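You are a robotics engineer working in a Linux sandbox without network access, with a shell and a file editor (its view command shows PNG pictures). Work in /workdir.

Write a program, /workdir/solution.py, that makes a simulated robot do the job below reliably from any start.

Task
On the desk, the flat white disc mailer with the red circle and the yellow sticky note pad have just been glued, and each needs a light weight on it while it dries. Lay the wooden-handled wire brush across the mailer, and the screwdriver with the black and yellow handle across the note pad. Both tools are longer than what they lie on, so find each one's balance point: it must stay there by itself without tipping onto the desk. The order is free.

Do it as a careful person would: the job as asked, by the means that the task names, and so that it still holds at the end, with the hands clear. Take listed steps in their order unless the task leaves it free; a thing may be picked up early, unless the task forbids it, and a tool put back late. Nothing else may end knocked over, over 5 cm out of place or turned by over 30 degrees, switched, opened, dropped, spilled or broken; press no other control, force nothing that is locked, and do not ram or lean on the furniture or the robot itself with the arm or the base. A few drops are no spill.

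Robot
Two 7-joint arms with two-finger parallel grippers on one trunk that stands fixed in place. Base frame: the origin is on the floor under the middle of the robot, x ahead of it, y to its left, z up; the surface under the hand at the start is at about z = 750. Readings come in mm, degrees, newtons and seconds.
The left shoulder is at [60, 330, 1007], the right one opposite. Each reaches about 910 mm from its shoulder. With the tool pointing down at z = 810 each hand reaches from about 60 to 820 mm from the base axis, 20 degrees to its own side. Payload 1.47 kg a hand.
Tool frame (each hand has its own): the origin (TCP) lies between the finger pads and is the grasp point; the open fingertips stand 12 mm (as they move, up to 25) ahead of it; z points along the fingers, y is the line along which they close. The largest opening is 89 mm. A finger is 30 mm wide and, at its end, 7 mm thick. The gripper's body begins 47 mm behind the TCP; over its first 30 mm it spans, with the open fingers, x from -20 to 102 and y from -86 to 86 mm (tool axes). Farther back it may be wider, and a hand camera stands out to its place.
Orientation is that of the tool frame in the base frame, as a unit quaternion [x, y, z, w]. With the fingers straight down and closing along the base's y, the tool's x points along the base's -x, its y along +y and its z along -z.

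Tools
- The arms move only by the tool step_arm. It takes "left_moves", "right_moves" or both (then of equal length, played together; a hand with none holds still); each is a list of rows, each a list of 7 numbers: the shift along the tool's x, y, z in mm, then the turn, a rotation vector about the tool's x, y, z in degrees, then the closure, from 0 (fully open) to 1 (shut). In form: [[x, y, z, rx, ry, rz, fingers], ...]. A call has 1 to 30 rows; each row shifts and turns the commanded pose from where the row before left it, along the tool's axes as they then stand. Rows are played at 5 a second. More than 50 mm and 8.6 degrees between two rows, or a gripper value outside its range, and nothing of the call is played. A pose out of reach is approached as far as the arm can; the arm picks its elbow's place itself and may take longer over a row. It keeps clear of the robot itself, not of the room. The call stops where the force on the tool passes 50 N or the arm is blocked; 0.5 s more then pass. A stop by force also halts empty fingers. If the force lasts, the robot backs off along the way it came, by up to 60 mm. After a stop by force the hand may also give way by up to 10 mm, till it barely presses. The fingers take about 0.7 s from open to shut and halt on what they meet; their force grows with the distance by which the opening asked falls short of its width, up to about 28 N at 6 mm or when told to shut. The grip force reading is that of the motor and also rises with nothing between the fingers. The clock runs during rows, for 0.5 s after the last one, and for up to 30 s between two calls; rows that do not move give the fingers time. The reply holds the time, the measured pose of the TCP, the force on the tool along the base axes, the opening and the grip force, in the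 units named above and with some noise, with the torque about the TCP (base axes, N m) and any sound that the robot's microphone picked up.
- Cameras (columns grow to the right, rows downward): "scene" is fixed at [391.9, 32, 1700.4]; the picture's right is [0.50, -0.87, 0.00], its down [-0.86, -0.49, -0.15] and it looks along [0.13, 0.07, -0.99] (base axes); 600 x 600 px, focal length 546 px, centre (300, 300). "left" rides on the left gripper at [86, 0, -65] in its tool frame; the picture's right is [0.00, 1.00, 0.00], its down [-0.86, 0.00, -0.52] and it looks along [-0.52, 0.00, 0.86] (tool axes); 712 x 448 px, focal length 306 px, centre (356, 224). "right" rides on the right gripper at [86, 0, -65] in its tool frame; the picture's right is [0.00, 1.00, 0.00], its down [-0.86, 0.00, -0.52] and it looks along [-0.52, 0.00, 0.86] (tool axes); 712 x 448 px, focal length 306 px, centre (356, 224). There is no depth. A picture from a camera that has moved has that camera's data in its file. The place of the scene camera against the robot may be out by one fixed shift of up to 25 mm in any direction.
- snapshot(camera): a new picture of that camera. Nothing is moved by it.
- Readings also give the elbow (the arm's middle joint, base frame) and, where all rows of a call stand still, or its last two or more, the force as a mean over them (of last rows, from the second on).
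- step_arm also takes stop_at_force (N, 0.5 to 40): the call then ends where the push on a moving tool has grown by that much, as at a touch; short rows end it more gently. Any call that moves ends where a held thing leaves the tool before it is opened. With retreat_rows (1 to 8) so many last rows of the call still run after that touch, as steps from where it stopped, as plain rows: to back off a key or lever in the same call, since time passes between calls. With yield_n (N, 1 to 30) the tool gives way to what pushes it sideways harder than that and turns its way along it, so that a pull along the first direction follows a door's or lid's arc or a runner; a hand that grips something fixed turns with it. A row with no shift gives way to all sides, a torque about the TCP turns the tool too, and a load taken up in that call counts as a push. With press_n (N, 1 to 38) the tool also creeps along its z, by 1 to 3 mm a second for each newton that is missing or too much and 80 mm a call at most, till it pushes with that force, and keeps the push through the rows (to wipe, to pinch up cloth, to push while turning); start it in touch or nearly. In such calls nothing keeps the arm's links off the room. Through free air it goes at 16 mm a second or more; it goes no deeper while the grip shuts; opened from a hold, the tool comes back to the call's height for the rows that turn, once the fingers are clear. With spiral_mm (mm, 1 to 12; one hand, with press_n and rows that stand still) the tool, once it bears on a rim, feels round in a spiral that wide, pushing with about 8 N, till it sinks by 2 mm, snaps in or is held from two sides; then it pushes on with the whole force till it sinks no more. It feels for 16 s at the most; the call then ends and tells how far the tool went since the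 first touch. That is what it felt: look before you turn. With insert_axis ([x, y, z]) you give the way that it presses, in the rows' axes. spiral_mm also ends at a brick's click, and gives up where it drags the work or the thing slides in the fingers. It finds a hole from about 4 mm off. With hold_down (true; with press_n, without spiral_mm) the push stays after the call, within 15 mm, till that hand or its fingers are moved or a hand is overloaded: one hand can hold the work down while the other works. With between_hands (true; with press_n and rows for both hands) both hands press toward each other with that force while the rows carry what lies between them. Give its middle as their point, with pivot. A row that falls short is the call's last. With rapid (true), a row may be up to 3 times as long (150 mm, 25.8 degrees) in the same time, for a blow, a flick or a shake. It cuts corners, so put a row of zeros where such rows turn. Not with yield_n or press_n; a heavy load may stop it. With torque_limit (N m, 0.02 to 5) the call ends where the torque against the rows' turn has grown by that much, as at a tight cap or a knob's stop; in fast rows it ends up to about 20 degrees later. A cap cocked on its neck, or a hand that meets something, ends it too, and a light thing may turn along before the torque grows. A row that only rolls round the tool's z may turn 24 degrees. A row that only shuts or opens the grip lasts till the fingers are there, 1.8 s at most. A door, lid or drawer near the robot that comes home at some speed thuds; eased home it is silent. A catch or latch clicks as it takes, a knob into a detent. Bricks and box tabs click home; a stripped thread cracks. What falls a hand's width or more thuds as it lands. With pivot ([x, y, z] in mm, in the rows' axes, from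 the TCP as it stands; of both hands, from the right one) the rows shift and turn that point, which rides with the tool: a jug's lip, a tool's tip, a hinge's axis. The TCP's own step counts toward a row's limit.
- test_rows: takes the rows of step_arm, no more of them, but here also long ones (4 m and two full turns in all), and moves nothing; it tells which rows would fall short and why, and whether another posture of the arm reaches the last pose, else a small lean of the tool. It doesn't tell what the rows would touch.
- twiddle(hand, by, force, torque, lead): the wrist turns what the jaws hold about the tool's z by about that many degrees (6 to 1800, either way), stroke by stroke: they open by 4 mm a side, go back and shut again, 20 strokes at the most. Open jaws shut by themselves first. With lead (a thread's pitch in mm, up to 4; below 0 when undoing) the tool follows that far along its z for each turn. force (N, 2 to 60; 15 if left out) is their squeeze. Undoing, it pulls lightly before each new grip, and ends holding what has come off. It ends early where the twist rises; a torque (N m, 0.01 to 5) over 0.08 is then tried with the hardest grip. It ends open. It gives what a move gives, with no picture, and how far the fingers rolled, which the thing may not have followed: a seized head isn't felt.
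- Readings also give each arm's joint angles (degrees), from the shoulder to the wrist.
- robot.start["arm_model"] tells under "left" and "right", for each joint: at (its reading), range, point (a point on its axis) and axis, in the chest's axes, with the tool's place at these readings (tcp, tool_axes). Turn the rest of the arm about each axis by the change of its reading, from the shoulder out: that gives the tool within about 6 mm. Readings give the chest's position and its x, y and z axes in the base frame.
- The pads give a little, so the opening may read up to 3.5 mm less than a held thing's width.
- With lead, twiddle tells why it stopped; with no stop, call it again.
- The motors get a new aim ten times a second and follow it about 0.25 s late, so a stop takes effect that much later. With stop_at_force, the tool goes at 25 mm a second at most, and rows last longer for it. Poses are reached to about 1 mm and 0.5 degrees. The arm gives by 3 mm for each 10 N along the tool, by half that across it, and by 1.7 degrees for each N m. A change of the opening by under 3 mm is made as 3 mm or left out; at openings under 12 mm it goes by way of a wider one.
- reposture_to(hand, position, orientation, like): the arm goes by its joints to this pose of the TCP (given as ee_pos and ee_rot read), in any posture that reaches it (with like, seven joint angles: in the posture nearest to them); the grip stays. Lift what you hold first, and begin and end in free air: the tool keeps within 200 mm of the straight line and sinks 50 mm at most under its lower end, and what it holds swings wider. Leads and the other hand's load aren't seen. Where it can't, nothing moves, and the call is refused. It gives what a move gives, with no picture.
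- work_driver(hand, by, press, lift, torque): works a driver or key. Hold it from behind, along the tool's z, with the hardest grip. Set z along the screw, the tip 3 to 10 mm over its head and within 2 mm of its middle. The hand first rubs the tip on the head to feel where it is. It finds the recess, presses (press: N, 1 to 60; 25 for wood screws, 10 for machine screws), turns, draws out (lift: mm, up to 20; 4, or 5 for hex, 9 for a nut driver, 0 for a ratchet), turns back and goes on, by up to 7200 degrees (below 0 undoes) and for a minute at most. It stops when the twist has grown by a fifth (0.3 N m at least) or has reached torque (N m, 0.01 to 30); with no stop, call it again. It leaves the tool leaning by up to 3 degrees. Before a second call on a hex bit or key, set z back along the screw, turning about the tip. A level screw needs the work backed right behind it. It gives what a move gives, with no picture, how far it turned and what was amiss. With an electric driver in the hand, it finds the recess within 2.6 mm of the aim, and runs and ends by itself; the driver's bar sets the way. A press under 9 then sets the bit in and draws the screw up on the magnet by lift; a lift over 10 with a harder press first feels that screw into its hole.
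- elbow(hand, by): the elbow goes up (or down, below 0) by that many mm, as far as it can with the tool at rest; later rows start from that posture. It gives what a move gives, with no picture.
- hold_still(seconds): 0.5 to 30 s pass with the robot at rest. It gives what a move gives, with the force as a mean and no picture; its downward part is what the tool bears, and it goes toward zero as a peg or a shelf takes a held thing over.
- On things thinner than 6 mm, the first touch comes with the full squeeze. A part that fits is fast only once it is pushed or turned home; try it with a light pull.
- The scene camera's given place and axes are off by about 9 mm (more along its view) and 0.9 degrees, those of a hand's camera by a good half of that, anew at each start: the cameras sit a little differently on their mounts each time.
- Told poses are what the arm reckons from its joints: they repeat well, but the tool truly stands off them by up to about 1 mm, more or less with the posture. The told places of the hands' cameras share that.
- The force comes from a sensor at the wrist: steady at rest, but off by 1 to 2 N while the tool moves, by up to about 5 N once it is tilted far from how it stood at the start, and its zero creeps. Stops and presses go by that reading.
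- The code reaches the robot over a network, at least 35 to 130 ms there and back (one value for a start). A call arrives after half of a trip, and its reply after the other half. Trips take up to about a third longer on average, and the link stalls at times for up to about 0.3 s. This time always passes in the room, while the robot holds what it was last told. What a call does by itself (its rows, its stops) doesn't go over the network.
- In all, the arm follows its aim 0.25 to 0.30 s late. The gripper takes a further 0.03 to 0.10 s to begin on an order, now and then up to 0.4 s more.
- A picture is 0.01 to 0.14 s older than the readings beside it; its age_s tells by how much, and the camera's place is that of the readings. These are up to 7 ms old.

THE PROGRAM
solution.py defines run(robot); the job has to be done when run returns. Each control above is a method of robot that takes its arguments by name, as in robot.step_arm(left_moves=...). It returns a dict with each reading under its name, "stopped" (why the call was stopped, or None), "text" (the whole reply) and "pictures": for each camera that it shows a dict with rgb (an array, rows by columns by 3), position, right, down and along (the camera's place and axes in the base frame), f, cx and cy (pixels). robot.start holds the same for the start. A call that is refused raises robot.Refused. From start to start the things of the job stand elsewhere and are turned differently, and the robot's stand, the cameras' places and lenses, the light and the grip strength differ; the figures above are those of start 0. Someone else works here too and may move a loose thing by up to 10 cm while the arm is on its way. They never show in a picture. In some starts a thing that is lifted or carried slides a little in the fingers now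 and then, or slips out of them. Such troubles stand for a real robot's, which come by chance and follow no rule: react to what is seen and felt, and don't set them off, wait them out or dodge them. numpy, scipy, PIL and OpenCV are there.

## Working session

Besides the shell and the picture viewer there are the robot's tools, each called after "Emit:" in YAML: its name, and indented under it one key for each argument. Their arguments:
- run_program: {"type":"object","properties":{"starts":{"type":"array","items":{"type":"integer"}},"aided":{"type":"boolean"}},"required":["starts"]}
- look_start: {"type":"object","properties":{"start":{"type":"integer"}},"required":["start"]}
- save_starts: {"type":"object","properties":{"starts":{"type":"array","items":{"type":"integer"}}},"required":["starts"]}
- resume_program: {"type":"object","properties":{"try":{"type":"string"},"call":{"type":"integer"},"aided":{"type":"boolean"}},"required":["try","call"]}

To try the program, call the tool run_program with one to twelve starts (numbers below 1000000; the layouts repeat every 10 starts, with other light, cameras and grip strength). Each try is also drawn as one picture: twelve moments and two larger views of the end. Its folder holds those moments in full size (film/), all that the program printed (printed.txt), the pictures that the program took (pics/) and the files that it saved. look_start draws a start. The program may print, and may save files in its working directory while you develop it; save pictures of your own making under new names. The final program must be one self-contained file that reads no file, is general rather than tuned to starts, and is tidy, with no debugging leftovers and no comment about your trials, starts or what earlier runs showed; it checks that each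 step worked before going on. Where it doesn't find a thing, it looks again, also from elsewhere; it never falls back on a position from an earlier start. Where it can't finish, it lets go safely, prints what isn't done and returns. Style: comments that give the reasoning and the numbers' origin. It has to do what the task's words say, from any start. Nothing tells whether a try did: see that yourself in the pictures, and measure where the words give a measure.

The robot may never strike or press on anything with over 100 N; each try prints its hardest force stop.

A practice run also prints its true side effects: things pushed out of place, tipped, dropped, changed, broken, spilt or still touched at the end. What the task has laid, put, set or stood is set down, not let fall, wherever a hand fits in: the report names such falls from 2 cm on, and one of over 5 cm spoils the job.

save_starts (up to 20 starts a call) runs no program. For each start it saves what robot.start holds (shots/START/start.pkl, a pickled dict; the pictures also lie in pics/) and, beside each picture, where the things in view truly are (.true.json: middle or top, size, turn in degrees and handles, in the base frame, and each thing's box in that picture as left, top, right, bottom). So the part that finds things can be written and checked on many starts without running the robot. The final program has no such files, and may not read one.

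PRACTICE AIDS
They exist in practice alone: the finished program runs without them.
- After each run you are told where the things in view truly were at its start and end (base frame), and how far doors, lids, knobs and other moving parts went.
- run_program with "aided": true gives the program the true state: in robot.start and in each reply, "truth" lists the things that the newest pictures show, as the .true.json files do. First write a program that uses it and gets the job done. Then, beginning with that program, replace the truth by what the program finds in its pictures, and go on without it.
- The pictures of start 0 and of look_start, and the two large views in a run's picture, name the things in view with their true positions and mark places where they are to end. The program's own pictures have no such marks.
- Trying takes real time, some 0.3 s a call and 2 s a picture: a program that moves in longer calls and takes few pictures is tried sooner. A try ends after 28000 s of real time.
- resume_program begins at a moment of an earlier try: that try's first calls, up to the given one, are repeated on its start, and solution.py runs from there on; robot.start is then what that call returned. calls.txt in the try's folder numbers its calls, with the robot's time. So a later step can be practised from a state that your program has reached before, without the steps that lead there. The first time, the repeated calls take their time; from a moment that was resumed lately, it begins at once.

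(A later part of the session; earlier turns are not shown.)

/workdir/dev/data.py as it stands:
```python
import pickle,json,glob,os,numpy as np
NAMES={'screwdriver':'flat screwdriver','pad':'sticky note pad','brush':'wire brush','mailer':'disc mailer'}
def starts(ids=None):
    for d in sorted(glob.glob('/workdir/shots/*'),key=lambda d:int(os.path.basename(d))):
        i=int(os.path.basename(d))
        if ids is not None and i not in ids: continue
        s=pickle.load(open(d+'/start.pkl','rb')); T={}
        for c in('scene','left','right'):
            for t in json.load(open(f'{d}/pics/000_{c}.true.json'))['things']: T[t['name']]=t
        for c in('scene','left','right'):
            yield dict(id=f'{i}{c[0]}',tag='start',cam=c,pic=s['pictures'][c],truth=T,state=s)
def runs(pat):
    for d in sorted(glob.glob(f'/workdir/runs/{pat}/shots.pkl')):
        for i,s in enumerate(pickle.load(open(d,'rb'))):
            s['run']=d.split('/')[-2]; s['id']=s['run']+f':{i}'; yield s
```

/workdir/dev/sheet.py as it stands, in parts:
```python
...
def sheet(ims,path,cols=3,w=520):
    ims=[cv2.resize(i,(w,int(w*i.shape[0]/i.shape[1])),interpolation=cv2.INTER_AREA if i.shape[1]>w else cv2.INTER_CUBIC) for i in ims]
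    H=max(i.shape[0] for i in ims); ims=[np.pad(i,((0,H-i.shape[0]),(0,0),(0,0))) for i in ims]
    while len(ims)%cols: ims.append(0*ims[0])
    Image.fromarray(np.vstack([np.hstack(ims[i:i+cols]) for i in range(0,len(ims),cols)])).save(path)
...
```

Emit:
run_program:
  starts: [110,111,112,113,114,115,116,117,118,119]

```text
start 110: the program ran to its end; ended at 168 s after 109 calls; force stops 0; side effects: none; picture: runs/030_start110/film.png
truly, at the start (base frame, mm): flat screwdriver middle [469.0, 165.0, 765.0], turned 92.0 degrees; sticky note pad middle [448.0, -13.0, 753.0], turned -44.0 degrees; wire brush middle [742.0, 184.0, 770.0], turned -10.0 degrees; disc mailer middle [712.0, 30.0, 756.0], turned 116.0 degrees; audio mixer guest level knob middle [583.0, -168.0, 788.0], turned to 0.0 degrees (shut 0.0, open 270.0); audio mixer mic level knob middle [583.0, -130.0, 788.0], turned to 0.0 degrees (shut 0.0, open 270.0); audio mixer deck level knob middle [583.0, -206.0, 788.0], turned to 0.0 degrees (shut 0.0, open 270.0); audio mixer guest pan knob middle [608.0, -168.0, 791.0], turned to 135.0 degrees (shut 0.0, open 270.0); audio mixer computer level knob middle [583.0, -244.0, 788.0], turned to 135.0 degrees (shut 0.0, open 270.0); audio mixer mic pan knob middle [608.0, -130.0, 791.0], turned to 135.0 degrees (shut 0.0, open 270.0); audio mixer deck pan knob middle [608.0, -206.0, 791.0], turned to 135.0 degrees (shut 0.0, open 270.0); audio mixer computer pan knob middle [608.0, -244.0, 791.0], turned to 135.0 degrees (shut 0.0, open 270.0); audio mixer guest bass knob middle [633.0, -168.0, 794.0], turned to 135.0 degrees (shut 0.0, open 270.0); audio mixer mic bass knob middle [633.0, -130.0, 794.0], turned to 135.0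 degrees (shut 0.0, open 270.0); audio mixer deck bass knob middle [633.0, -206.0, 794.0], turned to 135.0 degrees (shut 0.0, open 270.0); audio mixer computer bass knob middle [633.0, -244.0, 794.0], turned to 135.0 degrees (shut 0.0, open 270.0)
truly, at the end (base frame, mm): flat screwdriver middle [442.0, 5.0, 771.0], turned 151.0 degrees; sticky note pad middle [448.0, -13.0, 753.0], turned -44.0 degrees; wire brush middle [676.0, 37.0, 782.0], turned -10.0 degrees; disc mailer middle [712.0, 30.0, 756.0], turned 116.0 degrees
truly, parts that move: audio mixer guest level knob turns from 0 (shut) to 270 (open) degrees: 0 at the start, 0 to 0 on the way, 0 at the end; audio mixer mic level knob turns from 0 (shut) to 270 (open) degrees: 0 at the start, 0 to 0 on the way, 0 at the end; audio mixer deck level knob turns from 0 (shut) to 270 (open) degrees: 0 at the start, 0 to 0 on the way, 0 at the end; audio mixer guest pan knob turns from 0 (shut) to 270 (open) degrees: 135 at the start, 135 to 135 on the way, 135 at the end; audio mixer computer level knob turns from 0 (shut) to 270 (open) degrees: 135 at the start, 135 to 135 on the way, 135 at the end; audio mixer mic pan knob turns from 0 (shut) to 270 (open) degrees: 135 at the start, 135 to 135 on the way, 135 at the end; audio mixer deck pan knob turns from 0 (shut) to 270 (open) degrees: 135 at the start, 135 to 135 on the way, 135 at the end; audio mixer computer pan knob turns from 0 (shut) to 270 (open) degrees: 135 at the start, 135 to 135 on the way, 135 at the end
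Done: the screwdriver across the note pad.
Done: the wire brush across the disc mailer.

start 111: the program ran to its end; ended at 172 s after 109 calls; force stops 0; side effects: none; picture: runs/030_start111/film.png
truly, at the start (base frame, mm): flat screwdriver middle [389.0, 116.0, 765.0], turned 81.0 degrees; sticky note pad middle [400.0, -300.0, 753.0], turned 73.0 degrees; wire brush middle [506.0, 99.0, 770.0], turned -114.0 degrees; disc mailer middle [697.0, -8.0, 756.0], turned 11.0 degrees; audio mixer guest level knob middle [533.0, -218.0, 788.0], turned to 0.0 degrees (shut 0.0, open 270.0); audio mixer deck level knob middle [533.0, -256.0, 788.0], turned to 0.0 degrees (shut 0.0, open 270.0); audio mixer guest pan knob middle [558.0, -218.0, 791.0], turned to 135.0 degrees (shut 0.0, open 270.0); audio mixer deck pan knob middle [558.0, -256.0, 791.0], turned to 135.0 degrees (shut 0.0, open 270.0); audio mixer mic level knob middle [533.0, -180.0, 788.0], turned to 0.0 degrees (shut 0.0, open 270.0); audio mixer guest bass knob middle [583.0, -218.0, 794.0], turned to 135.0 degrees (shut 0.0, open 270.0); audio mixer deck bass knob middle [583.0, -256.0, 794.0], turned to 135.0 degrees (shut 0.0, open 270.0); audio mixer mic pan knob middle [558.0, -180.0, 791.0], turned to 135.0 degrees (shut 0.0, open 270.0); audio mixer computer level knob middle [533.0, -294.0, 788.0], turned to 135.0 degrees (shut 0.0, open 270.0); audio mixer computer pan knob middle [558.0, -294.0, 791.0], turned to 135.0 degrees (shut 0.0, open 270.0); audio mixer mic bass knob middle [583.0, -180.0, 794.0], turned to 135.0 degrees (shut 0.0, open 270.0); audio mixer guest treble knob middle [609.0, -218.0, 797.0], turned to 135.0 degrees (shut 0.0, open 270.0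)
truly, at the end (base frame, mm): flat screwdriver middle [395.0, -278.0, 771.0], turned 59.0 degrees; sticky note pad middle [400.0, -300.0, 753.0], turned 73.0 degrees; wire brush middle [711.0, 27.0, 782.0], turned -110.0 degrees; disc mailer middle [697.0, -8.0, 756.0], turned 11.0 degrees; audio mixer main fader middle [559.0, -372.0, 792.0], slid to 30.0 (shut 0.0, open 60.0); audio mixer computer level knob middle [533.0, -294.0, 788.0], turned to 135.0 degrees (shut 0.0, open 270.0); audio mixer computer pan knob middle [558.0, -294.0, 791.0], turned to 135.0 degrees (shut 0.0, open 270.0); audio mixer deck level knob middle [533.0, -256.0, 788.0], turned to 0.0 degrees (shut 0.0, open 270.0); audio mixer computer bass knob middle [583.0, -294.0, 794.0], turned to 135.0 degrees (shut 0.0, open 270.0); audio mixer deck pan knob middle [558.0, -256.0, 791.0], turned to 135.0 degrees (shut 0.0, open 270.0)
truly, parts that move: audio mixer guest level knob turns from 0 (shut) to 270 (open) degrees: 0 at the start, 0 to 0 on the way, 0 at the end; audio mixer deck level knob turns from 0 (shut) to 270 (open) degrees: 0 at the start, 0 to 0 on the way, 0 at the end; audio mixer guest pan knob turns from 0 (shut) to 270 (open) degrees: 135 at the start, 135 to 135 on the way, 135 at the end; audio mixer deck pan knob turns from 0 (shut) to 270 (open) degrees: 135 at the start, 135 to 135 on the way, 135 at the end; audio mixer mic level knob turns from 0 (shut) to 270 (open) degrees: 0 at the start, 0 to 0 on the way, 0 at the end; audio mixer guest bass knob turns from 0 (shut) to 270 (open) degrees: 135 at the start, 135 to 135 on the way, 135 at the end; audio mixer deck bass knob turns from 0 (shut) to 270 (open) degrees: 135 at the start, 135 to 135 on the way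, 135 at the end; audio mixer mic pan knob turns from 0 (shut) to 270 (open) degrees: 135 at the start, 135 to 135 on the way, 135 at the end
Done: the screwdriver across the note pad.
Done: the wire brush across the disc mailer.

start 112: the program ran to its end; ended at 298 s after 170 calls; force stops 0; side effects: none; picture: runs/030_start112/film.png
truly, at the start (base frame, mm): flat screwdriver middle [483.0, 131.0, 765.0], turned -173.0 degrees; sticky note pad middle [469.0, -189.0, 753.0], turned -74.0 degrees; wire brush middle [803.0, 134.0, 770.0], turned -9.0 degrees; disc mailer middle [689.0, -41.0, 756.0], turned 108.0 degrees; audio mixer mic level knob middle [583.0, -180.0, 788.0], turned to 0.0 degrees (shut 0.0, open 270.0); remote control power key middle [714.0, 373.0, 976.0], slid to -0.0 (shut 0.0, open 3.0); audio mixer guest level knob middle [583.0, -218.0, 788.0], turned to 0.0 degrees (shut 0.0, open 270.0); audio mixer mic pan knob middle [608.0, -180.0, 791.0], turned to 135.0 degrees (shut 0.0, open 270.0); audio mixer deck level knob middle [583.0, -256.0, 788.0], turned to 0.0 degrees (shut 0.0, open 270.0); audio mixer guest pan knob middle [608.0, -218.0, 791.0], turned to 135.0 degrees (shut 0.0, open 270.0); remote control input key middle [751.0, 366.0, 976.0], slid to -0.0 (shut 0.0, open 3.0); audio mixer mic bass knob middle [633.0, -180.0, 794.0], turned to 135.0 degrees (shut 0.0, open 270.0); audio mixer deck pan knob middle [608.0, -256.0, 791.0], turned to 135.0 degrees (shut 0.0, open 270.0); audio mixer guest bass knob middle [633.0, -218.0, 794.0], turned to 135.0 degrees (shut 0.0, open 270.0); audio mixer computer level knob middle [583.0, -294.0, 788.0], turned to 135.0 degrees (shut 0.0, open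 270.0); audio mixer mic treble knob middle [659.0, -180.0, 797.0], turned to 135.0 degrees (shut 0.0, open 270.0)
truly, at the end (base frame, mm): flat screwdriver middle [470.0, -171.0, 772.0], turned 123.0 degrees; sticky note pad middle [469.0, -189.0, 753.0], turned -74.0 degrees; wire brush middle [656.0, -37.0, 782.0], turned -9.0 degrees; disc mailer middle [689.0, -41.0, 756.0], turned 108.0 degrees; audio mixer main fader middle [609.0, -372.0, 792.0], slid to 30.0 (shut 0.0, open 60.0); audio mixer computer level knob middle [583.0, -294.0, 788.0], turned to 135.0 degrees (shut 0.0, open 270.0)
truly, parts that move: audio mixer mic level knob turns from 0 (shut) to 270 (open) degrees: 0 at the start, 0 to 0 on the way, 0 at the end; remote control power key slides from 0 (shut) to 3 (open) mm: -0 at the start, -0 to -0 on the way, -0 at the end; audio mixer guest level knob turns from 0 (shut) to 270 (open) degrees: 0 at the start, 0 to 0 on the way, 0 at the end; audio mixer mic pan knob turns from 0 (shut) to 270 (open) degrees: 135 at the start, 135 to 135 on the way, 135 at the end; audio mixer deck level knob turns from 0 (shut) to 270 (open) degrees: 0 at the start, 0 to 0 on the way, 0 at the end; audio mixer guest pan knob turns from 0 (shut) to 270 (open) degrees: 135 at the start, 135 to 135 on the way, 135 at the end; remote control input key slides from 0 (shut) to 3 (open) mm: -0 at the start, -0 to -0 on the way, -0 at the end; audio mixer mic bass knob turns from 0 (shut) to 270 (open) degrees: 135 at the start, 135 to 135 on the way, 135 at the end
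Setback: the wire brush slid in the fingers.
Setback: the wire brush slid in the fingers.
Setback: the wire brush slid in the fingers.
Done: the screwdriver across the note pad.
Done: the wire brush across the disc mailer.

start 113: the program ran to its end; ended at 160 s after 113 calls; force stops 0; side effects: none; picture: runs/030_start113/film.png
truly, at the start (base frame, mm): flat screwdriver middle [387.0, 106.0, 765.0], turned 91.0 degrees; sticky note pad middle [351.0, -159.0, 753.0], turned -34.0 degrees; wire brush middle [629.0, 202.0, 770.0], turned 11.0 degrees; disc mailer middle [521.0, 54.0, 756.0], turned -174.0 degrees; audio mixer mic level knob middle [483.0, -130.0, 788.0], turned to 0.0 degrees (shut 0.0, open 270.0); audio mixer mic pan knob middle [508.0, -130.0, 791.0], turned to 135.0 degrees (shut 0.0, open 270.0); audio mixer guest level knob middle [483.0, -168.0, 788.0], turned to 0.0 degrees (shut 0.0, open 270.0); audio mixer guest pan knob middle [508.0, -168.0, 791.0], turned to 135.0 degrees (shut 0.0, open 270.0); audio mixer mic bass knob middle [533.0, -130.0, 794.0], turned to 135.0 degrees (shut 0.0, open 270.0); audio mixer guest bass knob middle [533.0, -168.0, 794.0], turned to 135.0 degrees (shut 0.0, open 270.0); audio mixer mic treble knob middle [559.0, -130.0, 797.0], turned to 135.0 degrees (shut 0.0, open 270.0); audio mixer deck level knob middle [483.0, -206.0, 788.0], turned to 0.0 degrees (shut 0.0, open 270.0); audio mixer deck pan knob middle [508.0, -206.0, 791.0], turned to 135.0 degrees (shut 0.0, open 270.0); audio mixer guest treble knob middle [559.0, -168.0, 797.0], turned to 135.0 degrees (shut 0.0, open 270.0); audio mixer deck bass knob middle [533.0, -206.0, 794.0], turned to 135.0 degrees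 (shut 0.0, open 270.0); audio mixer mic gain knob middle [584.0, -130.0, 800.0], turned to 0.0 degrees (shut 0.0, open 270.0)
truly, at the end (base frame, mm): flat screwdriver middle [342.0, -143.0, 771.0], turned 160.0 degrees; sticky note pad middle [351.0, -159.0, 753.0], turned -34.0 degrees; wire brush middle [485.0, 45.0, 782.0], turned 10.0 degrees; disc mailer middle [521.0, 54.0, 756.0], turned -174.0 degrees; remote control power key middle [614.0, 423.0, 976.0], slid to -0.0 (shut 0.0, open 3.0); remote control input key middle [651.0, 416.0, 976.0], slid to -0.0 (shut 0.0, open 3.0); audio mixer main fader middle [509.0, -322.0, 792.0], slid to 30.0 (shut 0.0, open 60.0); audio mixer computer level knob middle [483.0, -244.0, 788.0], turned to 135.0 degrees (shut 0.0, open 270.0); remote control louder key middle [685.0, 410.0, 976.0], slid to -0.0 (shut 0.0, open 3.0); audio mixer computer pan knob middle [508.0, -244.0, 791.0], turned to 135.0 degrees (shut 0.0, open 270.0); remote control middle [685.0, 410.0, 963.0], turned 80.0 degrees; audio mixer phones knob middle [579.0, -322.0, 799.0], turned to 0.0 degrees (shut 0.0, open 270.0); audio mixer deck level knob middle [483.0, -206.0, 788.0], turned to 0.0 degrees (shut 0.0, open 270.0); audio mixer computer bass knob middle [533.0, -244.0, 794.0], turned to 135.0 degrees (shut 0.0, open 270.0); audio mixer deck pan knob middle [508.0, -206.0, 791.0], turned to 135.0 degrees (shut 0.0, open 270.0); audio mixer phantom key middle [582.0, -287.0, 796.0], slid to -0.0 (shut 0.0, open 3.0)
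truly, parts that move: audio mixer mic level knob turns from 0 (shut) to 270 (open) degrees: 0 at the start, 0 to 0 on the way, 0 at the end; audio mixer mic pan knob turns from 0 (shut) to 270 (open) degrees: 135 at the start, 135 to 135 on the way, 135 at the end; audio mixer guest level knob turns from 0 (shut) to 270 (open) degrees: 0 at the start, 0 to 0 on the way, 0 at the end; audio mixer guest pan knob turns from 0 (shut) to 270 (open) degrees: 135 at the start, 135 to 135 on the way, 135 at the end; audio mixer mic bass knob turns from 0 (shut) to 270 (open) degrees: 135 at the start, 135 to 135 on the way, 135 at the end; audio mixer guest bass knob turns from 0 (shut) to 270 (open) degrees: 135 at the start, 135 to 135 on the way, 135 at the end; audio mixer mic treble knob turns from 0 (shut) to 270 (open) degrees: 135 at the start, 135 to 135 on the way, 135 at the end; audio mixer deck level knob turns from 0 (shut) to 270 (open) degrees: 0 at the start, 0 to 0 on the way, 0 at the end
Done: the screwdriver across the note pad.
Done: the wire brush across the disc mailer.

start 114: the program ran to its end; ended at 237 s after 146 calls; force stops 0; side effects: none; picture: runs/030_start114/film.png
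truly, at the start (base frame, mm): flat screwdriver middle [442.0, 39.0, 765.0], turned -110.0 degrees; sticky note pad middle [488.0, -270.0, 753.0], turned 95.0 degrees; wire brush middle [775.0, 186.0, 770.0], turned 7.0 degrees; disc mailer middle [586.0, 41.0, 756.0], turned 177.0 degrees; audio mixer guest level knob middle [583.0, -168.0, 788.0], turned to 0.0 degrees (shut 0.0, open 270.0); audio mixer mic level knob middle [583.0, -130.0, 788.0], turned to 0.0 degrees (shut 0.0, open 270.0); audio mixer deck level knob middle [583.0, -206.0, 788.0], turned to 0.0 degrees (shut 0.0, open 270.0); audio mixer guest pan knob middle [608.0, -168.0, 791.0], turned to 135.0 degrees (shut 0.0, open 270.0); audio mixer mic pan knob middle [608.0, -130.0, 791.0], turned to 135.0 degrees (shut 0.0, open 270.0); audio mixer deck pan knob middle [608.0, -206.0, 791.0], turned to 135.0 degrees (shut 0.0, open 270.0); audio mixer computer level knob middle [583.0, -244.0, 788.0], turned to 135.0 degrees (shut 0.0, open 270.0); audio mixer guest bass knob middle [633.0, -168.0, 794.0], turned to 135.0 degrees (shut 0.0, open 270.0); audio mixer mic bass knob middle [633.0, -130.0, 794.0], turned to 135.0 degrees (shut 0.0, open 270.0); audio mixer computer pan knob middle [608.0, -244.0, 791.0], turned to 135.0 degrees (shut 0.0, open 270.0); audio mixer deck bass knob middle [633.0, -206.0, 794.0], turned to 135.0 degrees (shut 0.0, open 270.0); audio mixer computer bass knob middle [633.0, -244.0, 794.0], turned to 135.0 degrees (shut 0.0, open 270.0)
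truly, at the end (base frame, mm): flat screwdriver middle [482.0, -290.0, 771.0], turned -70.0 degrees; sticky note pad middle [488.0, -270.0, 753.0], turned 95.0 degrees; wire brush middle [553.0, 28.0, 782.0], turned 20.0 degrees; disc mailer middle [587.0, 41.0, 756.0], turned 177.0 degrees; remote control power key middle [714.0, 423.0, 976.0], slid to -0.0 (shut 0.0, open 3.0)
truly, parts that move: audio mixer guest level knob turns from 0 (shut) to 270 (open) degrees: 0 at the start, 0 to 0 on the way, 0 at the end; audio mixer mic level knob turns from 0 (shut) to 270 (open) degrees: 0 at the start, 0 to 0 on the way, 0 at the end; audio mixer deck level knob turns from 0 (shut) to 270 (open) degrees: 0 at the start, 0 to 0 on the way, 0 at the end; audio mixer guest pan knob turns from 0 (shut) to 270 (open) degrees: 135 at the start, 135 to 135 on the way, 135 at the end; audio mixer mic pan knob turns from 0 (shut) to 270 (open) degrees: 135 at the start, 135 to 135 on the way, 135 at the end; audio mixer deck pan knob turns from 0 (shut) to 270 (open) degrees: 135 at the start, 135 to 135 on the way, 135 at the end; audio mixer computer level knob turns from 0 (shut) to 270 (open) degrees: 135 at the start, 135 to 135 on the way, 135 at the end; audio mixer guest bass knob turns from 0 (shut) to 270 (open) degrees: 135 at the start, 135 to 135 on the way, 135 at the end
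Setback: the wire brush slid in the fingers.
Done: the screwdriver across the note pad.
Done: the wire brush across the disc mailer.

start 115: the program ran to its end; ended at 163 s after 101 calls; force stops 0; side effects: none; picture: runs/030_start115/film.png
truly, at the start (base frame, mm): flat screwdriver middle [339.0, 66.0, 765.0], turned -70.0 degrees; sticky note pad middle [428.0, -96.0, 753.0], turned 98.0 degrees; wire brush middle [624.0, 147.0, 770.0], turned -6.0 degrees; disc mailer middle [597.0, -41.0, 756.0], turned 97.0 degrees; audio mixer mic level knob middle [483.0, -180.0, 788.0], turned to 0.0 degrees (shut 0.0, open 270.0); audio mixer mic pan knob middle [508.0, -180.0, 791.0], turned to 135.0 degrees (shut 0.0, open 270.0); audio mixer mic bass knob middle [533.0, -180.0, 794.0], turned to 135.0 degrees (shut 0.0, open 270.0); audio mixer guest level knob middle [483.0, -218.0, 788.0], turned to 0.0 degrees (shut 0.0, open 270.0); audio mixer guest pan knob middle [508.0, -218.0, 791.0], turned to 135.0 degrees (shut 0.0, open 270.0); audio mixer mic treble knob middle [559.0, -180.0, 797.0], turned to 135.0 degrees (shut 0.0, open 270.0); audio mixer guest bass knob middle [533.0, -218.0, 794.0], turned to 135.0 degrees (shut 0.0, open 270.0); audio mixer mic gain knob middle [584.0, -180.0, 800.0], turned to 0.0 degrees (shut 0.0, open 270.0); audio mixer guest treble knob middle [559.0, -218.0, 797.0], turned to 135.0 degrees (shut 0.0, open 270.0); audio mixer deck level knob middle [483.0, -256.0, 788.0], turned to 0.0 degrees (shut 0.0, open 270.0); audio mixer deck pan knob middle [508.0, -256.0, 791.0], turned to 135.0 degrees (shut 0.0, open 270.0); mixer mic plug middle [634.0, -180.0, 832.0], turned -90.0 degrees
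truly, at the end (base frame, mm): flat screwdriver middle [418.0, -116.0, 771.0], turned -77.0 degrees; sticky note pad middle [428.0, -96.0, 753.0], turned 98.0 degrees; wire brush middle [563.0, -35.0, 782.0], turned -10.0 degrees; disc mailer middle [597.0, -41.0, 756.0], turned 97.0 degrees; audio mixer main fader middle [509.0, -372.0, 792.0], slid to 30.0 (shut 0.0, open 60.0); audio mixer computer level knob middle [483.0, -294.0, 788.0], turned to 135.0 degrees (shut 0.0, open 270.0); audio mixer computer pan knob middle [508.0, -294.0, 791.0], turned to 135.0 degrees (shut 0.0, open 270.0); audio mixer deck level knob middle [483.0, -256.0, 788.0], turned to 0.0 degrees (shut 0.0, open 270.0); audio mixer computer bass knob middle [533.0, -294.0, 794.0], turned to 135.0 degrees (shut 0.0, open 270.0); audio mixer deck pan knob middle [508.0, -256.0, 791.0], turned to 135.0 degrees (shut 0.0, open 270.0); audio mixer guest level knob middle [483.0, -218.0, 788.0], turned to 0.0 degrees (shut 0.0, open 270.0); audio mixer computer treble knob middle [559.0, -294.0, 797.0], turned to 135.0 degrees (shut 0.0, open 270.0); audio mixer deck bass knob middle [533.0, -256.0, 794.0], turned to 135.0 degrees (shut 0.0, open 270.0); audio mixer phantom key middle [582.0, -337.0, 796.0], slid to -0.0 (shut 0.0, open 3.0); audio mixer guest pan knob middle [508.0, -218.0, 791.0], turned to 135.0 degrees (shut 0.0, open 270.0); audio mixer computer gain knob middle [584.0, -294.0, 800.0], turned to 135.0 degrees (shut 0.0, open 270.0)
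truly, parts that move: audio mixer mic level knob turns from 0 (shut) to 270 (open) degrees: 0 at the start, 0 to 0 on the way, 0 at the end; audio mixer mic pan knob turns from 0 (shut) to 270 (open) degrees: 135 at the start, 135 to 135 on the way, 135 at the end; audio mixer mic bass knob turns from 0 (shut) to 270 (open) degrees: 135 at the start, 135 to 135 on the way, 135 at the end; audio mixer guest level knob turns from 0 (shut) to 270 (open) degrees: 0 at the start, 0 to 0 on the way, 0 at the end; audio mixer guest pan knob turns from 0 (shut) to 270 (open) degrees: 135 at the start, 135 to 135 on the way, 135 at the end; audio mixer mic treble knob turns from 0 (shut) to 270 (open) degrees: 135 at the start, 135 to 135 on the way, 135 at the end; audio mixer guest bass knob turns from 0 (shut) to 270 (open) degrees: 135 at the start, 135 to 135 on the way, 135 at the end; audio mixer mic gain knob turns from 0 (shut) to 270 (open) degrees: 0 at the start, 0 to 0 on the way, 0 at the end
Done: the screwdriver across the note pad.
Done: the wire brush across the disc mailer.

start 116: the program ran to its end; ended at 196 s after 126 calls; force stops 0; side effects: none; picture: runs/030_start116/film.png
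truly, at the start (base frame, mm): flat screwdriver middle [396.0, -21.0, 765.0], turned 79.0 degrees; sticky note pad middle [446.0, -320.0, 753.0], turned -62.0 degrees; wire brush middle [719.0, 117.0, 770.0], turned -179.0 degrees; disc mailer middle [599.0, -67.0, 756.0], turned 36.0 degrees; remote control power key middle [664.0, 323.0, 976.0], slid to -0.0 (shut 0.0, open 3.0); audio mixer mic level knob middle [533.0, -230.0, 788.0], turned to 0.0 degrees (shut 0.0, open 270.0); audio mixer guest level knob middle [533.0, -268.0, 788.0], turned to 0.0 degrees (shut 0.0, open 270.0); audio mixer mic pan knob middle [558.0, -230.0, 791.0], turned to 135.0 degrees (shut 0.0, open 270.0); audio mixer guest pan knob middle [558.0, -268.0, 791.0], turned to 135.0 degrees (shut 0.0, open 270.0); audio mixer deck level knob middle [533.0, -306.0, 788.0], turned to 0.0 degrees (shut 0.0, open 270.0); remote control input key middle [701.0, 316.0, 976.0], slid to -0.0 (shut 0.0, open 3.0); audio mixer mic bass knob middle [583.0, -230.0, 794.0], turned to 135.0 degrees (shut 0.0, open 270.0); audio mixer deck pan knob middle [558.0, -306.0, 791.0], turned to 135.0 degrees (shut 0.0, open 270.0); audio mixer guest bass knob middle [583.0, -268.0, 794.0], turned to 135.0 degrees (shut 0.0, open 270.0); audio mixer computer level knob middle [533.0, -344.0, 788.0], turned to 135.0 degrees (shut 0.0, open 270.0); audio mixer mic treble knob middle [609.0, -230.0, 797.0], turned to 135.0 degrees (shut 0.0, open 270.0)
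truly, at the end (base frame, mm): flat screwdriver middle [460.0, -331.0, 771.0], turned -78.0 degrees; sticky note pad middle [446.0, -320.0, 753.0], turned -62.0 degrees; wire brush middle [635.0, -67.0, 782.0], turned -180.0 degrees; disc mailer middle [599.0, -67.0, 756.0], turned 36.0 degrees; audio mixer computer level knob middle [533.0, -344.0, 788.0], turned to 135.0 degrees (shut 0.0, open 270.0); audio mixer main fader middle [559.0, -422.0, 792.0], slid to 30.0 (shut 0.0, open 60.0); audio mixer deck level knob middle [533.0, -306.0, 788.0], turned to 0.0 degrees (shut 0.0, open 270.0); audio mixer computer pan knob middle [558.0, -344.0, 791.0], turned to 135.0 degrees (shut 0.0, open 270.0); remote control power key middle [664.0, 323.0, 976.0], slid to -0.0 (shut 0.0, open 3.0); audio mixer deck pan knob middle [558.0, -306.0, 791.0], turned to 135.0 degrees (shut 0.0, open 270.0); audio mixer guest level knob middle [533.0, -268.0, 788.0], turned to 0.0 degrees (shut 0.0, open 270.0); audio mixer computer bass knob middle [583.0, -344.0, 794.0], turned to 135.0 degrees (shut 0.0, open 270.0); audio mixer guest pan knob middle [558.0, -268.0, 791.0], turned to 135.0 degrees (shut 0.0, open 270.0); audio mixer deck bass knob middle [583.0, -306.0, 794.0], turned to 135.0 degrees (shut 0.0, open 270.0); audio mixer mic level knob middle [533.0, -230.0, 788.0], turned to 0.0 degrees (shut 0.0, open 270.0); audio mixer computer treble knob middle [609.0, -344.0, 797.0], turned to 135.0 degrees (shut 0.0, open 270.0)
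truly, parts that move: remote control power key slides from 0 (shut) to 3 (open) mm: -0 at the start, -0 to -0 on the way, -0 at the end; audio mixer mic level knob turns from 0 (shut) to 270 (open) degrees: 0 at the start, 0 to 0 on the way, 0 at the end; audio mixer guest level knob turns from 0 (shut) to 270 (open) degrees: 0 at the start, 0 to 0 on the way, 0 at the end; audio mixer mic pan knob turns from 0 (shut) to 270 (open) degrees: 135 at the start, 135 to 135 on the way, 135 at the end; audio mixer guest pan knob turns from 0 (shut) to 270 (open) degrees: 135 at the start, 135 to 135 on the way, 135 at the end; audio mixer deck level knob turns from 0 (shut) to 270 (open) degrees: 0 at the start, 0 to 0 on the way, 0 at the end; remote control input key slides from 0 (shut) to 3 (open) mm: -0 at the start, -0 to -0 on the way, -0 at the end; audio mixer mic bass knob turns from 0 (shut) to 270 (open) degrees: 135 at the start, 135 to 135 on the way, 135 at the end
Done: the screwdriver across the note pad.
Done: the wire brush across the disc mailer.

start 117: the program ran to its end; ended at 187 s after 121 calls; force stops 0; side effects: none; picture: runs/030_start117/film.png
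truly, at the start (base frame, mm): flat screwdriver middle [470.0, 30.0, 765.0], turned 90.0 degrees; sticky note pad middle [461.0, -188.0, 753.0], turned 143.0 degrees; wire brush middle [706.0, 94.0, 770.0], turned -9.0 degrees; disc mailer middle [622.0, -32.0, 756.0], turned 180.0 degrees; audio mixer computer level knob middle [583.0, -294.0, 788.0], turned to 135.0 degrees (shut 0.0, open 270.0); audio mixer deck level knob middle [583.0, -256.0, 788.0], turned to 0.0 degrees (shut 0.0, open 270.0); audio mixer computer pan knob middle [608.0, -294.0, 791.0], turned to 135.0 degrees (shut 0.0, open 270.0); audio mixer deck pan knob middle [608.0, -256.0, 791.0], turned to 135.0 degrees (shut 0.0, open 270.0); audio mixer guest level knob middle [583.0, -218.0, 788.0], turned to 0.0 degrees (shut 0.0, open 270.0); audio mixer computer bass knob middle [633.0, -294.0, 794.0], turned to 135.0 degrees (shut 0.0, open 270.0); audio mixer deck bass knob middle [633.0, -256.0, 794.0], turned to 135.0 degrees (shut 0.0, open 270.0); audio mixer guest pan knob middle [608.0, -218.0, 791.0], turned to 135.0 degrees (shut 0.0, open 270.0); audio mixer guest bass knob middle [633.0, -218.0, 794.0], turned to 135.0 degrees (shut 0.0, open 270.0); audio mixer computer treble knob middle [659.0, -294.0, 797.0], turned to 135.0 degrees (shut 0.0, open 270.0); audio mixer deck treble knob middle [659.0, -256.0, 797.0], turned to 135.0 degrees (shut 0.0, open 270.0); audio mixer mic level knob middle [583.0, -180.0, 788.0], turned to 0.0 degrees (shut 0.0, open 270.0)
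truly, at the end (base frame, mm): flat screwdriver middle [440.0, -187.0, 771.0], turned 128.0 degrees; sticky note pad middle [461.0, -188.0, 753.0], turned 143.0 degrees; wire brush middle [593.0, -25.0, 782.0], turned -10.0 degrees; disc mailer middle [622.0, -32.0, 756.0], turned 180.0 degrees; audio mixer main fader middle [609.0, -372.0, 792.0], slid to 30.0 (shut 0.0, open 60.0); audio mixer computer level knob middle [583.0, -294.0, 788.0], turned to 135.0 degrees (shut 0.0, open 270.0)
truly, parts that move: audio mixer computer level knob turns from 0 (shut) to 270 (open) degrees: 135 at the start, 135 to 135 on the way, 135 at the end; audio mixer deck level knob turns from 0 (shut) to 270 (open) degrees: 0 at the start, 0 to 0 on the way, 0 at the end; audio mixer computer pan knob turns from 0 (shut) to 270 (open) degrees: 135 at the start, 135 to 135 on the way, 135 at the end; audio mixer deck pan knob turns from 0 (shut) to 270 (open) degrees: 135 at the start, 135 to 135 on the way, 135 at the end; audio mixer guest level knob turns from 0 (shut) to 270 (open) degrees: 0 at the start, 0 to 0 on the way, 0 at the end; audio mixer computer bass knob turns from 0 (shut) to 270 (open) degrees: 135 at the start, 135 to 135 on the way, 135 at the end; audio mixer deck bass knob turns from 0 (shut) to 270 (open) degrees: 135 at the start, 135 to 135 on the way, 135 at the end; audio mixer guest pan knob turns from 0 (shut) to 270 (open) degrees: 135 at the start, 135 to 135 on the way, 135 at the end
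Done: the screwdriver across the note pad.
Done: the wire brush across the disc mailer.

start 118: the program ran to its end; ended at 168 s after 112 calls; force stops 0; side effects: none; picture: runs/030_start118/film.png
truly, at the start (base frame, mm): flat screwdriver middle [405.0, -58.0, 765.0], turned -82.0 degrees; sticky note pad middle [387.0, -350.0, 753.0], turned 23.0 degrees; wire brush middle [616.0, 156.0, 770.0], turned 0.0 degrees; disc mailer middle [588.0, -15.0, 756.0], turned -158.0 degrees; audio mixer deck level knob middle [533.0, -256.0, 788.0], turned to 0.0 degrees (shut 0.0, open 270.0); audio mixer guest level knob middle [533.0, -218.0, 788.0], turned to 0.0 degrees (shut 0.0, open 270.0); audio mixer computer level knob middle [533.0, -294.0, 788.0], turned to 135.0 degrees (shut 0.0, open 270.0); audio mixer mic level knob middle [533.0, -180.0, 788.0], turned to 0.0 degrees (shut 0.0, open 270.0); audio mixer deck pan knob middle [558.0, -256.0, 791.0], turned to 135.0 degrees (shut 0.0, open 270.0); audio mixer guest pan knob middle [558.0, -218.0, 791.0], turned to 135.0 degrees (shut 0.0, open 270.0); audio mixer computer pan knob middle [558.0, -294.0, 791.0], turned to 135.0 degrees (shut 0.0, open 270.0); audio mixer mic pan knob middle [558.0, -180.0, 791.0], turned to 135.0 degrees (shut 0.0, open 270.0); audio mixer deck bass knob middle [583.0, -256.0, 794.0], turned to 135.0 degrees (shut 0.0, open 270.0); audio mixer guest bass knob middle [583.0, -218.0, 794.0], turned to 135.0 degrees (shut 0.0, open 270.0); audio mixer computer bass knob middle [583.0, -294.0, 794.0], turned to 135.0 degrees (shut 0.0, open 270.0); audio mixer mic bass knob middle [583.0, -180.0, 794.0], turned to 135.0 degrees (shut 0.0, open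 270.0)
truly, at the end (base frame, mm): flat screwdriver middle [365.0, -350.0, 771.0], turned -141.0 degrees; sticky note pad middle [387.0, -350.0, 753.0], turned 23.0 degrees; wire brush middle [552.0, -17.0, 782.0], turned 0.0 degrees; disc mailer middle [588.0, -15.0, 756.0], turned -158.0 degrees; audio mixer main fader middle [559.0, -372.0, 792.0], slid to 30.0 (shut 0.0, open 60.0); audio mixer computer level knob middle [533.0, -294.0, 788.0], turned to 135.0 degrees (shut 0.0, open 270.0); audio mixer computer pan knob middle [558.0, -294.0, 791.0], turned to 135.0 degrees (shut 0.0, open 270.0); audio mixer deck level knob middle [533.0, -256.0, 788.0], turned to 0.0 degrees (shut 0.0, open 270.0); audio mixer computer bass knob middle [583.0, -294.0, 794.0], turned to 135.0 degrees (shut 0.0, open 270.0); audio mixer deck pan knob middle [558.0, -256.0, 791.0], turned to 135.0 degrees (shut 0.0, open 270.0)
truly, parts that move: audio mixer deck level knob turns from 0 (shut) to 270 (open) degrees: 0 at the start, 0 to 0 on the way, 0 at the end; audio mixer guest level knob turns from 0 (shut) to 270 (open) degrees: 0 at the start, 0 to 0 on the way, 0 at the end; audio mixer computer level knob turns from 0 (shut) to 270 (open) degrees: 135 at the start, 135 to 135 on the way, 135 at the end; audio mixer mic level knob turns from 0 (shut) to 270 (open) degrees: 0 at the start, 0 to 0 on the way, 0 at the end; audio mixer deck pan knob turns from 0 (shut) to 270 (open) degrees: 135 at the start, 135 to 135 on the way, 135 at the end; audio mixer guest pan knob turns from 0 (shut) to 270 (open) degrees: 135 at the start, 135 to 135 on the way, 135 at the end; audio mixer computer pan knob turns from 0 (shut) to 270 (open) degrees: 135 at the start, 135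 to 135 on the way, 135 at the end; audio mixer mic pan knob turns from 0 (shut) to 270 (open) degrees: 135 at the start, 135 to 135 on the way, 135 at the end
Done: the screwdriver across the note pad.
Done: the wire brush across the disc mailer.

start 119: the program ran to its end; ended at 231 s after 139 calls; force stops 0; side effects: none; picture: runs/030_start119/film.png
truly, at the start (base frame, mm): flat screwdriver middle [420.0, 30.0, 765.0], turned 90.0 degrees; sticky note pad middle [437.0, -184.0, 753.0], turned -26.0 degrees; wire brush middle [729.0, 125.0, 770.0], turned -179.0 degrees; disc mailer middle [643.0, -13.0, 756.0], turned 149.0 degrees; audio mixer mic level knob middle [533.0, -180.0, 788.0], turned to 0.0 degrees (shut 0.0, open 270.0); audio mixer guest level knob middle [533.0, -218.0, 788.0], turned to 0.0 degrees (shut 0.0, open 270.0); audio mixer mic pan knob middle [558.0, -180.0, 791.0], turned to 135.0 degrees (shut 0.0, open 270.0); audio mixer guest pan knob middle [558.0, -218.0, 791.0], turned to 135.0 degrees (shut 0.0, open 270.0); audio mixer mic bass knob middle [583.0, -180.0, 794.0], turned to 135.0 degrees (shut 0.0, open 270.0); audio mixer deck level knob middle [533.0, -256.0, 788.0], turned to 0.0 degrees (shut 0.0, open 270.0); audio mixer guest bass knob middle [583.0, -218.0, 794.0], turned to 135.0 degrees (shut 0.0, open 270.0); audio mixer deck pan knob middle [558.0, -256.0, 791.0], turned to 135.0 degrees (shut 0.0, open 270.0); audio mixer mic treble knob middle [609.0, -180.0, 797.0], turned to 135.0 degrees (shut 0.0, open 270.0); audio mixer computer level knob middle [533.0, -294.0, 788.0], turned to 135.0 degrees (shut 0.0, open 270.0); audio mixer deck bass knob middle [583.0, -256.0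, 794.0], turned to 135.0 degrees (shut 0.0, open 270.0); audio mixer guest treble knob middle [609.0, -218.0, 797.0], turned to 135.0 degrees (shut 0.0, open 270.0)
truly, at the end (base frame, mm): flat screwdriver middle [451.0, -187.0, 771.0], turned -67.0 degrees; sticky note pad middle [437.0, -184.0, 753.0], turned -27.0 degrees; wire brush middle [681.0, -14.0, 782.0], turned -180.0 degrees; disc mailer middle [643.0, -13.0, 756.0], turned 149.0 degrees; audio mixer main fader middle [559.0, -372.0, 792.0], slid to 30.0 (shut 0.0, open 60.0); audio mixer computer level knob middle [533.0, -294.0, 788.0], turned to 135.0 degrees (shut 0.0, open 270.0); audio mixer computer pan knob middle [558.0, -294.0, 791.0], turned to 135.0 degrees (shut 0.0, open 270.0); audio mixer deck level knob middle [533.0, -256.0, 788.0], turned to 0.0 degrees (shut 0.0, open 270.0); audio mixer computer bass knob middle [583.0, -294.0, 794.0], turned to 135.0 degrees (shut 0.0, open 270.0); audio mixer deck pan knob middle [558.0, -256.0, 791.0], turned to 135.0 degrees (shut 0.0, open 270.0)
truly, parts that move: audio mixer mic level knob turns from 0 (shut) to 270 (open) degrees: 0 at the start, 0 to 0 on the way, 0 at the end; audio mixer guest level knob turns from 0 (shut) to 270 (open) degrees: 0 at the start, 0 to 0 on the way, 0 at the end; audio mixer mic pan knob turns from 0 (shut) to 270 (open) degrees: 135 at the start, 135 to 135 on the way, 135 at the end; audio mixer guest pan knob turns from 0 (shut) to 270 (open) degrees: 135 at the start, 135 to 135 on the way, 135 at the end; audio mixer mic bass knob turns from 0 (shut) to 270 (open) degrees: 135 at the start, 135 to 135 on the way, 135 at the end; audio mixer deck level knob turns from 0 (shut) to 270 (open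) degrees: 0 at the start, 0 to 0 on the way, 0 at the end; audio mixer guest bass knob turns from 0 (shut) to 270 (open) degrees: 135 at the start, 135 to 135 on the way, 135 at the end; audio mixer deck pan knob turns from 0 (shut) to 270 (open) degrees: 135 at the start, 135 to 135 on the way, 135 at the end
Setback: the wire brush slid in the fingers.
Done: the screwdriver across the note pad.
Done: the wire brush across the disc mailer.
```

View /workdir/runs/030_start112/film.png

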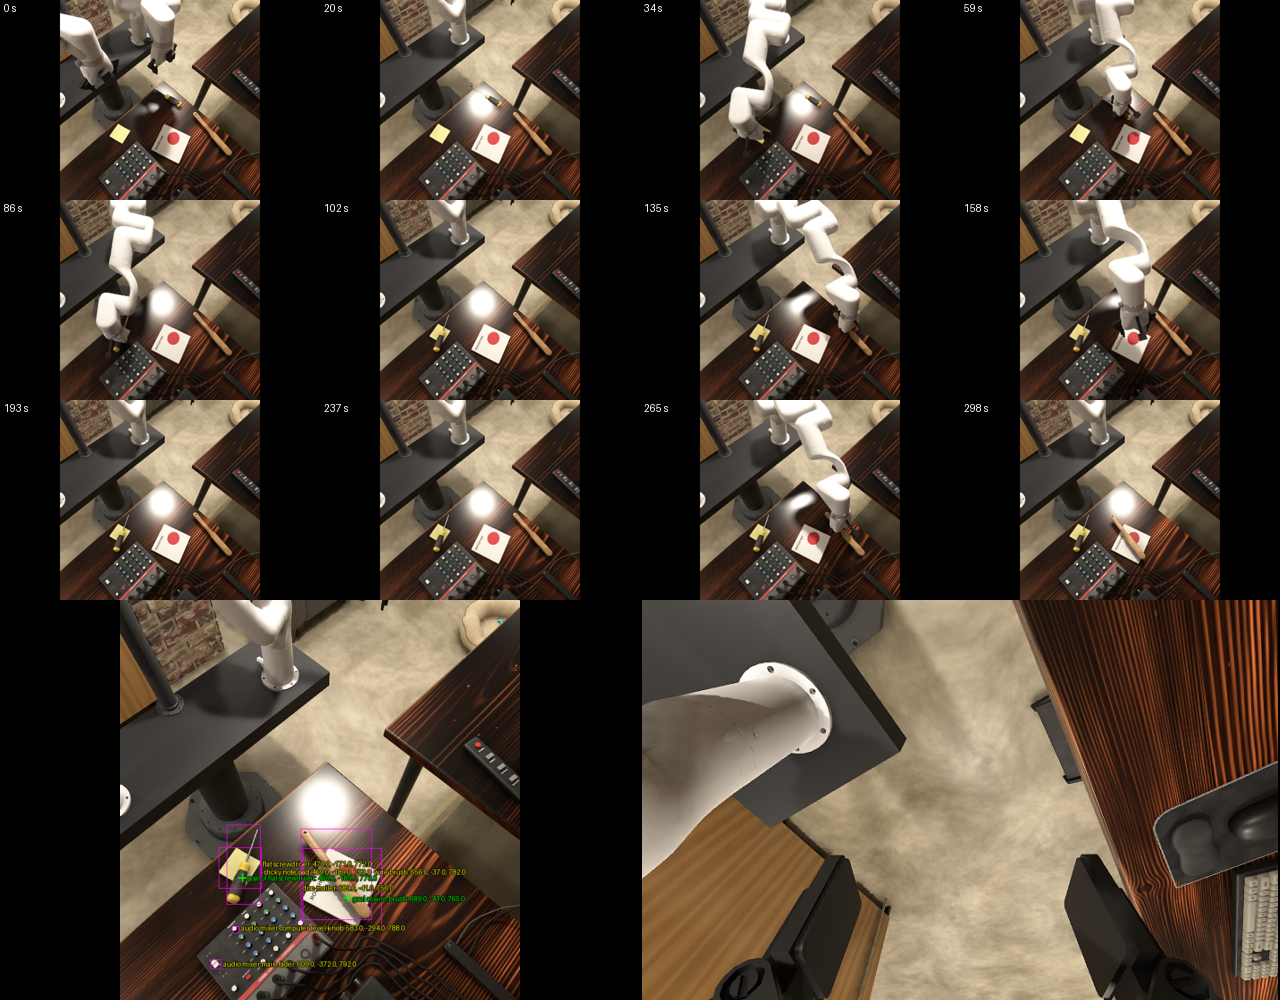

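```bash
cd /workdir && ls runs/030_start112 runs/030_start112/film; ls runs/030_start112/pics | wc -l; cat runs/030_start112/calls.txt | cut -c1-150 | sed -n 55,175p; cat dev/show.py
```

```text
runs/030_start112:
calls.txt
film
film.png
pics
printed.txt
solution.py

runs/030_start112/film:
00_0s.png
01_20s.png
02_34s.png
03_59s.png
04_86s.png
05_102s.png
06_135s.png
07_158s.png
08_193s.png
09_237s.png
10_265s.png
11_298s.png
128
55 86.2 s step_arm
56 87.2 s step_arm
57 87.2 s snapshot
58 88.6 s step_arm
59 91.0 s step_arm
60 93.4 s step_arm
61 95.0 s step_arm
62 95.0 s snapshot
63 99.4 s step_arm
64 101.9 s reposture_to
65 102.0 s snapshot
66 109.8 s reposture_to
67 112.4 s step_arm
68 112.5 s snapshot
69 116.9 s step_arm
70 117.0 s snapshot
71 120.6 s step_arm
72 120.7 s snapshot
73 123.1 s step_arm
74 126.3 s step_arm
75 127.7 s step_arm
76 127.7 s snapshot
77 129.6 s step_arm
78 129.8 s snapshot
79 135.3 s step_arm
80 136.3 s step_arm
81 137.5 s step_arm
82 139.9 s step_arm
83 142.1 s step_arm
84 144.9 s step_arm
85 147.4 s reposture_to
86 147.7 s snapshot
87 154.9 s reposture_to
88 157.5 s step_arm
89 157.6 s snapshot
90 162.0 s step_arm
91 162.1 s snapshot
92 165.7 s step_arm
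93 165.7 s snapshot
94 168.3 s step_arm
95 171.3 s step_arm
96 172.5 s step_arm
97 172.6 s snapshot
98 174.5 s step_arm
99 174.6 s snapshot
100 180.0 s step_arm
101 181.0 s step_arm
102 182.2 s step_arm
103 184.6 s step_arm
104 186.8 s step_arm
105 189.9 s step_arm
106 192.6 s reposture_to
107 192.6 s snapshot
108 200.2 s reposture_to
109 202.9 s step_arm
110 203.0 s snapshot
111 207.5 s step_arm
112 207.7 s snapshot
113 211.1 s step_arm
114 211.2 s snapshot
115 213.7 s step_arm
116 216.9 s step_arm
117 218.1 s step_arm
118 218.2 s snapshot
119 220.1 s step_arm
120 220.2 s snapshot
121 225.2 s step_arm
122 226.2 s step_arm
123 227.4 s step_arm
124 229.8 s step_arm
125 232.0 s step_arm
126 235.0 s step_arm
127 237.5 s reposture_to
128 237.6 s snapshot
129 244.3 s reposture_to
130 246.9 s step_arm
131 247.0 s snapshot
132 250.4 s step_arm
133 250.5 s snapshot
134 254.0 s step_arm
135 254.1 s snapshot
136 256.4 s step_arm
137 259.6 s step_arm
138 261.0 s step_arm
139 261.1 s snapshot
140 262.9 s step_arm
141 263.0 s snapshot
142 264.9 s step_arm
143 264.9 s snapshot
144 266.4 s step_arm
145 266.5 s snapshot
146 268.0 s step_arm
147 268.0 s snapshot
148 269.5 s step_arm
149 269.6 s snapshot
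150 271.1 s step_arm
151 271.2 s snapshot
152 272.7 s step_arm
153 272.8 s snapshot
154 274.3 s step_arm
155 274.4 s snapshot
156 275.8 s step_arm
157 275.9 s snapshot
158 277.4 s step_arm
159 277.6 s snapshot
160 282.6 s step_arm
161 283.6 s step_arm
162 283.6 s snapshot
163 285.0 s step_arm
164 287.4 s step_arm
165 289.6 s step_arm
166 290.8 s step_arm
167 290.8 s snapshot
168 295.4 s step_arm
169 297.9 s reposture_to
170 298.0 s snapshot
import sys; sys.path.insert(0,'/workdir/dev')
from data import *; from sheet import *
pat=sys.argv[1]; ids=[int(a) for a in sys.argv[2].split(',')]
S=list(runs(pat)); ims=[]
for i in ids:
    im=np.ascontiguousarray(S[i]['pic']['rgb']).copy(); cv2.putText(im,f"{i} {S[i]['tag']}",(5,18),0,0.55,(0,255,255),1); ims.append(im)
sheet(ims,'/tmp/s.png',int(sys.argv[3]) if len(sys.argv)>3 else 3,int(sys.argv[4]) if len(sys.argv)>4 else 560)
```

```bash
cd /workdir && ls runs/030_start112/pics | grep png | tr '\n' ' '; cat dev/sheet.py
```

```text
000_left.png 000_right.png 000_scene.png 003_left.png 007_right.png 008_scene.png 012_right.png 016_scene.png 020_left.png 023_left.png 027_left.png 029_left.png 033_left.png 036_left.png 041_left.png 043_left.png 045_left.png 048_left.png 050_left.png 053_left.png 055_left.png 057_left.png 059_left.png 062_left.png 064_left.png 066_left.png 070_left.png 076_left.png 080_scene.png 084_left.png 087_left.png 089_left.png 094_left.png 096_left.png 106_scene.png 110_left.png 112_left.png 114_left.png 119_left.png 121_left.png 131_scene.png 135_left.png 137_left.png 139_left.png 144_left.png 146_left.png 156_scene.png 159_left.png 162_left.png 164_left.png 168_left.png 170_left.png 173_left.png 175_left.png 177_left.png 179_left.png 181_left.png 183_left.png 185_left.png 187_left.png 189_left.png 193_left.png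 198_left.png 202_scene.png import pickle,sys,numpy as np,cv2
from PIL import Image
def sheet(ims,path,cols=3,w=520):
    ims=[cv2.resize(i,(w,int(w*i.shape[0]/i.shape[1])),interpolation=cv2.INTER_AREA if i.shape[1]>w else cv2.INTER_CUBIC) for i in ims]
    H=max(i.shape[0] for i in ims); ims=[np.pad(i,((0,H-i.shape[0]),(0,0),(0,0))) for i in ims]
    while len(ims)%cols: ims.append(0*ims[0])
    Image.fromarray(np.vstack([np.hstack(ims[i:i+cols]) for i in range(0,len(ims),cols)])).save(path)
def proj(p,X):
    d=np.asarray(X,float)-p['position']; z=d@p['along']
    return np.stack([p['cx']+p['f']*(d@p['right'])/z,p['cy']+p['f']*(d@p['down'])/z],-1)
def crop(p,X,mm,out=400):
    c=proj(p,X); r=mm*p['f']/((np.array(X)-p['position'])@p['along']); k=out/(2*r)
    M=np.array([[k,0,out/2-k*c[0]],[0,k,out/2-k*c[1]]])
    return cv2.warpAffine(p['rgb'],M,(out,out),flags=cv2.INTER_CUBIC),M
```

```bash
cd /workdir && cat > dev/pics.py <<'E'
import sys,glob; sys.path.insert(0,'/workdir/dev')
from sheet import *
d=glob.glob('/workdir/runs/'+sys.argv[1])[0]; ims=[]
for i in sys.argv[2].split(','):
    f=glob.glob(f'{d}/pics/{int(i):03d}_*.png')[0]
    im=np.array(Image.open(f).convert('RGB')); cv2.putText(im,i,(5,18),0,0.6,(0,255,255),1); ims.append(im)
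sheet(ims,'/tmp/s.png',int(sys.argv[3]) if len(sys.argv)>3 else 2,int(sys.argv[4]) if len(sys.argv)>4 else 520)
E
python3 dev/pics.py 030_start112 94,96,119,121,144,146,168,170 4 420
```

```text
(no output)
```

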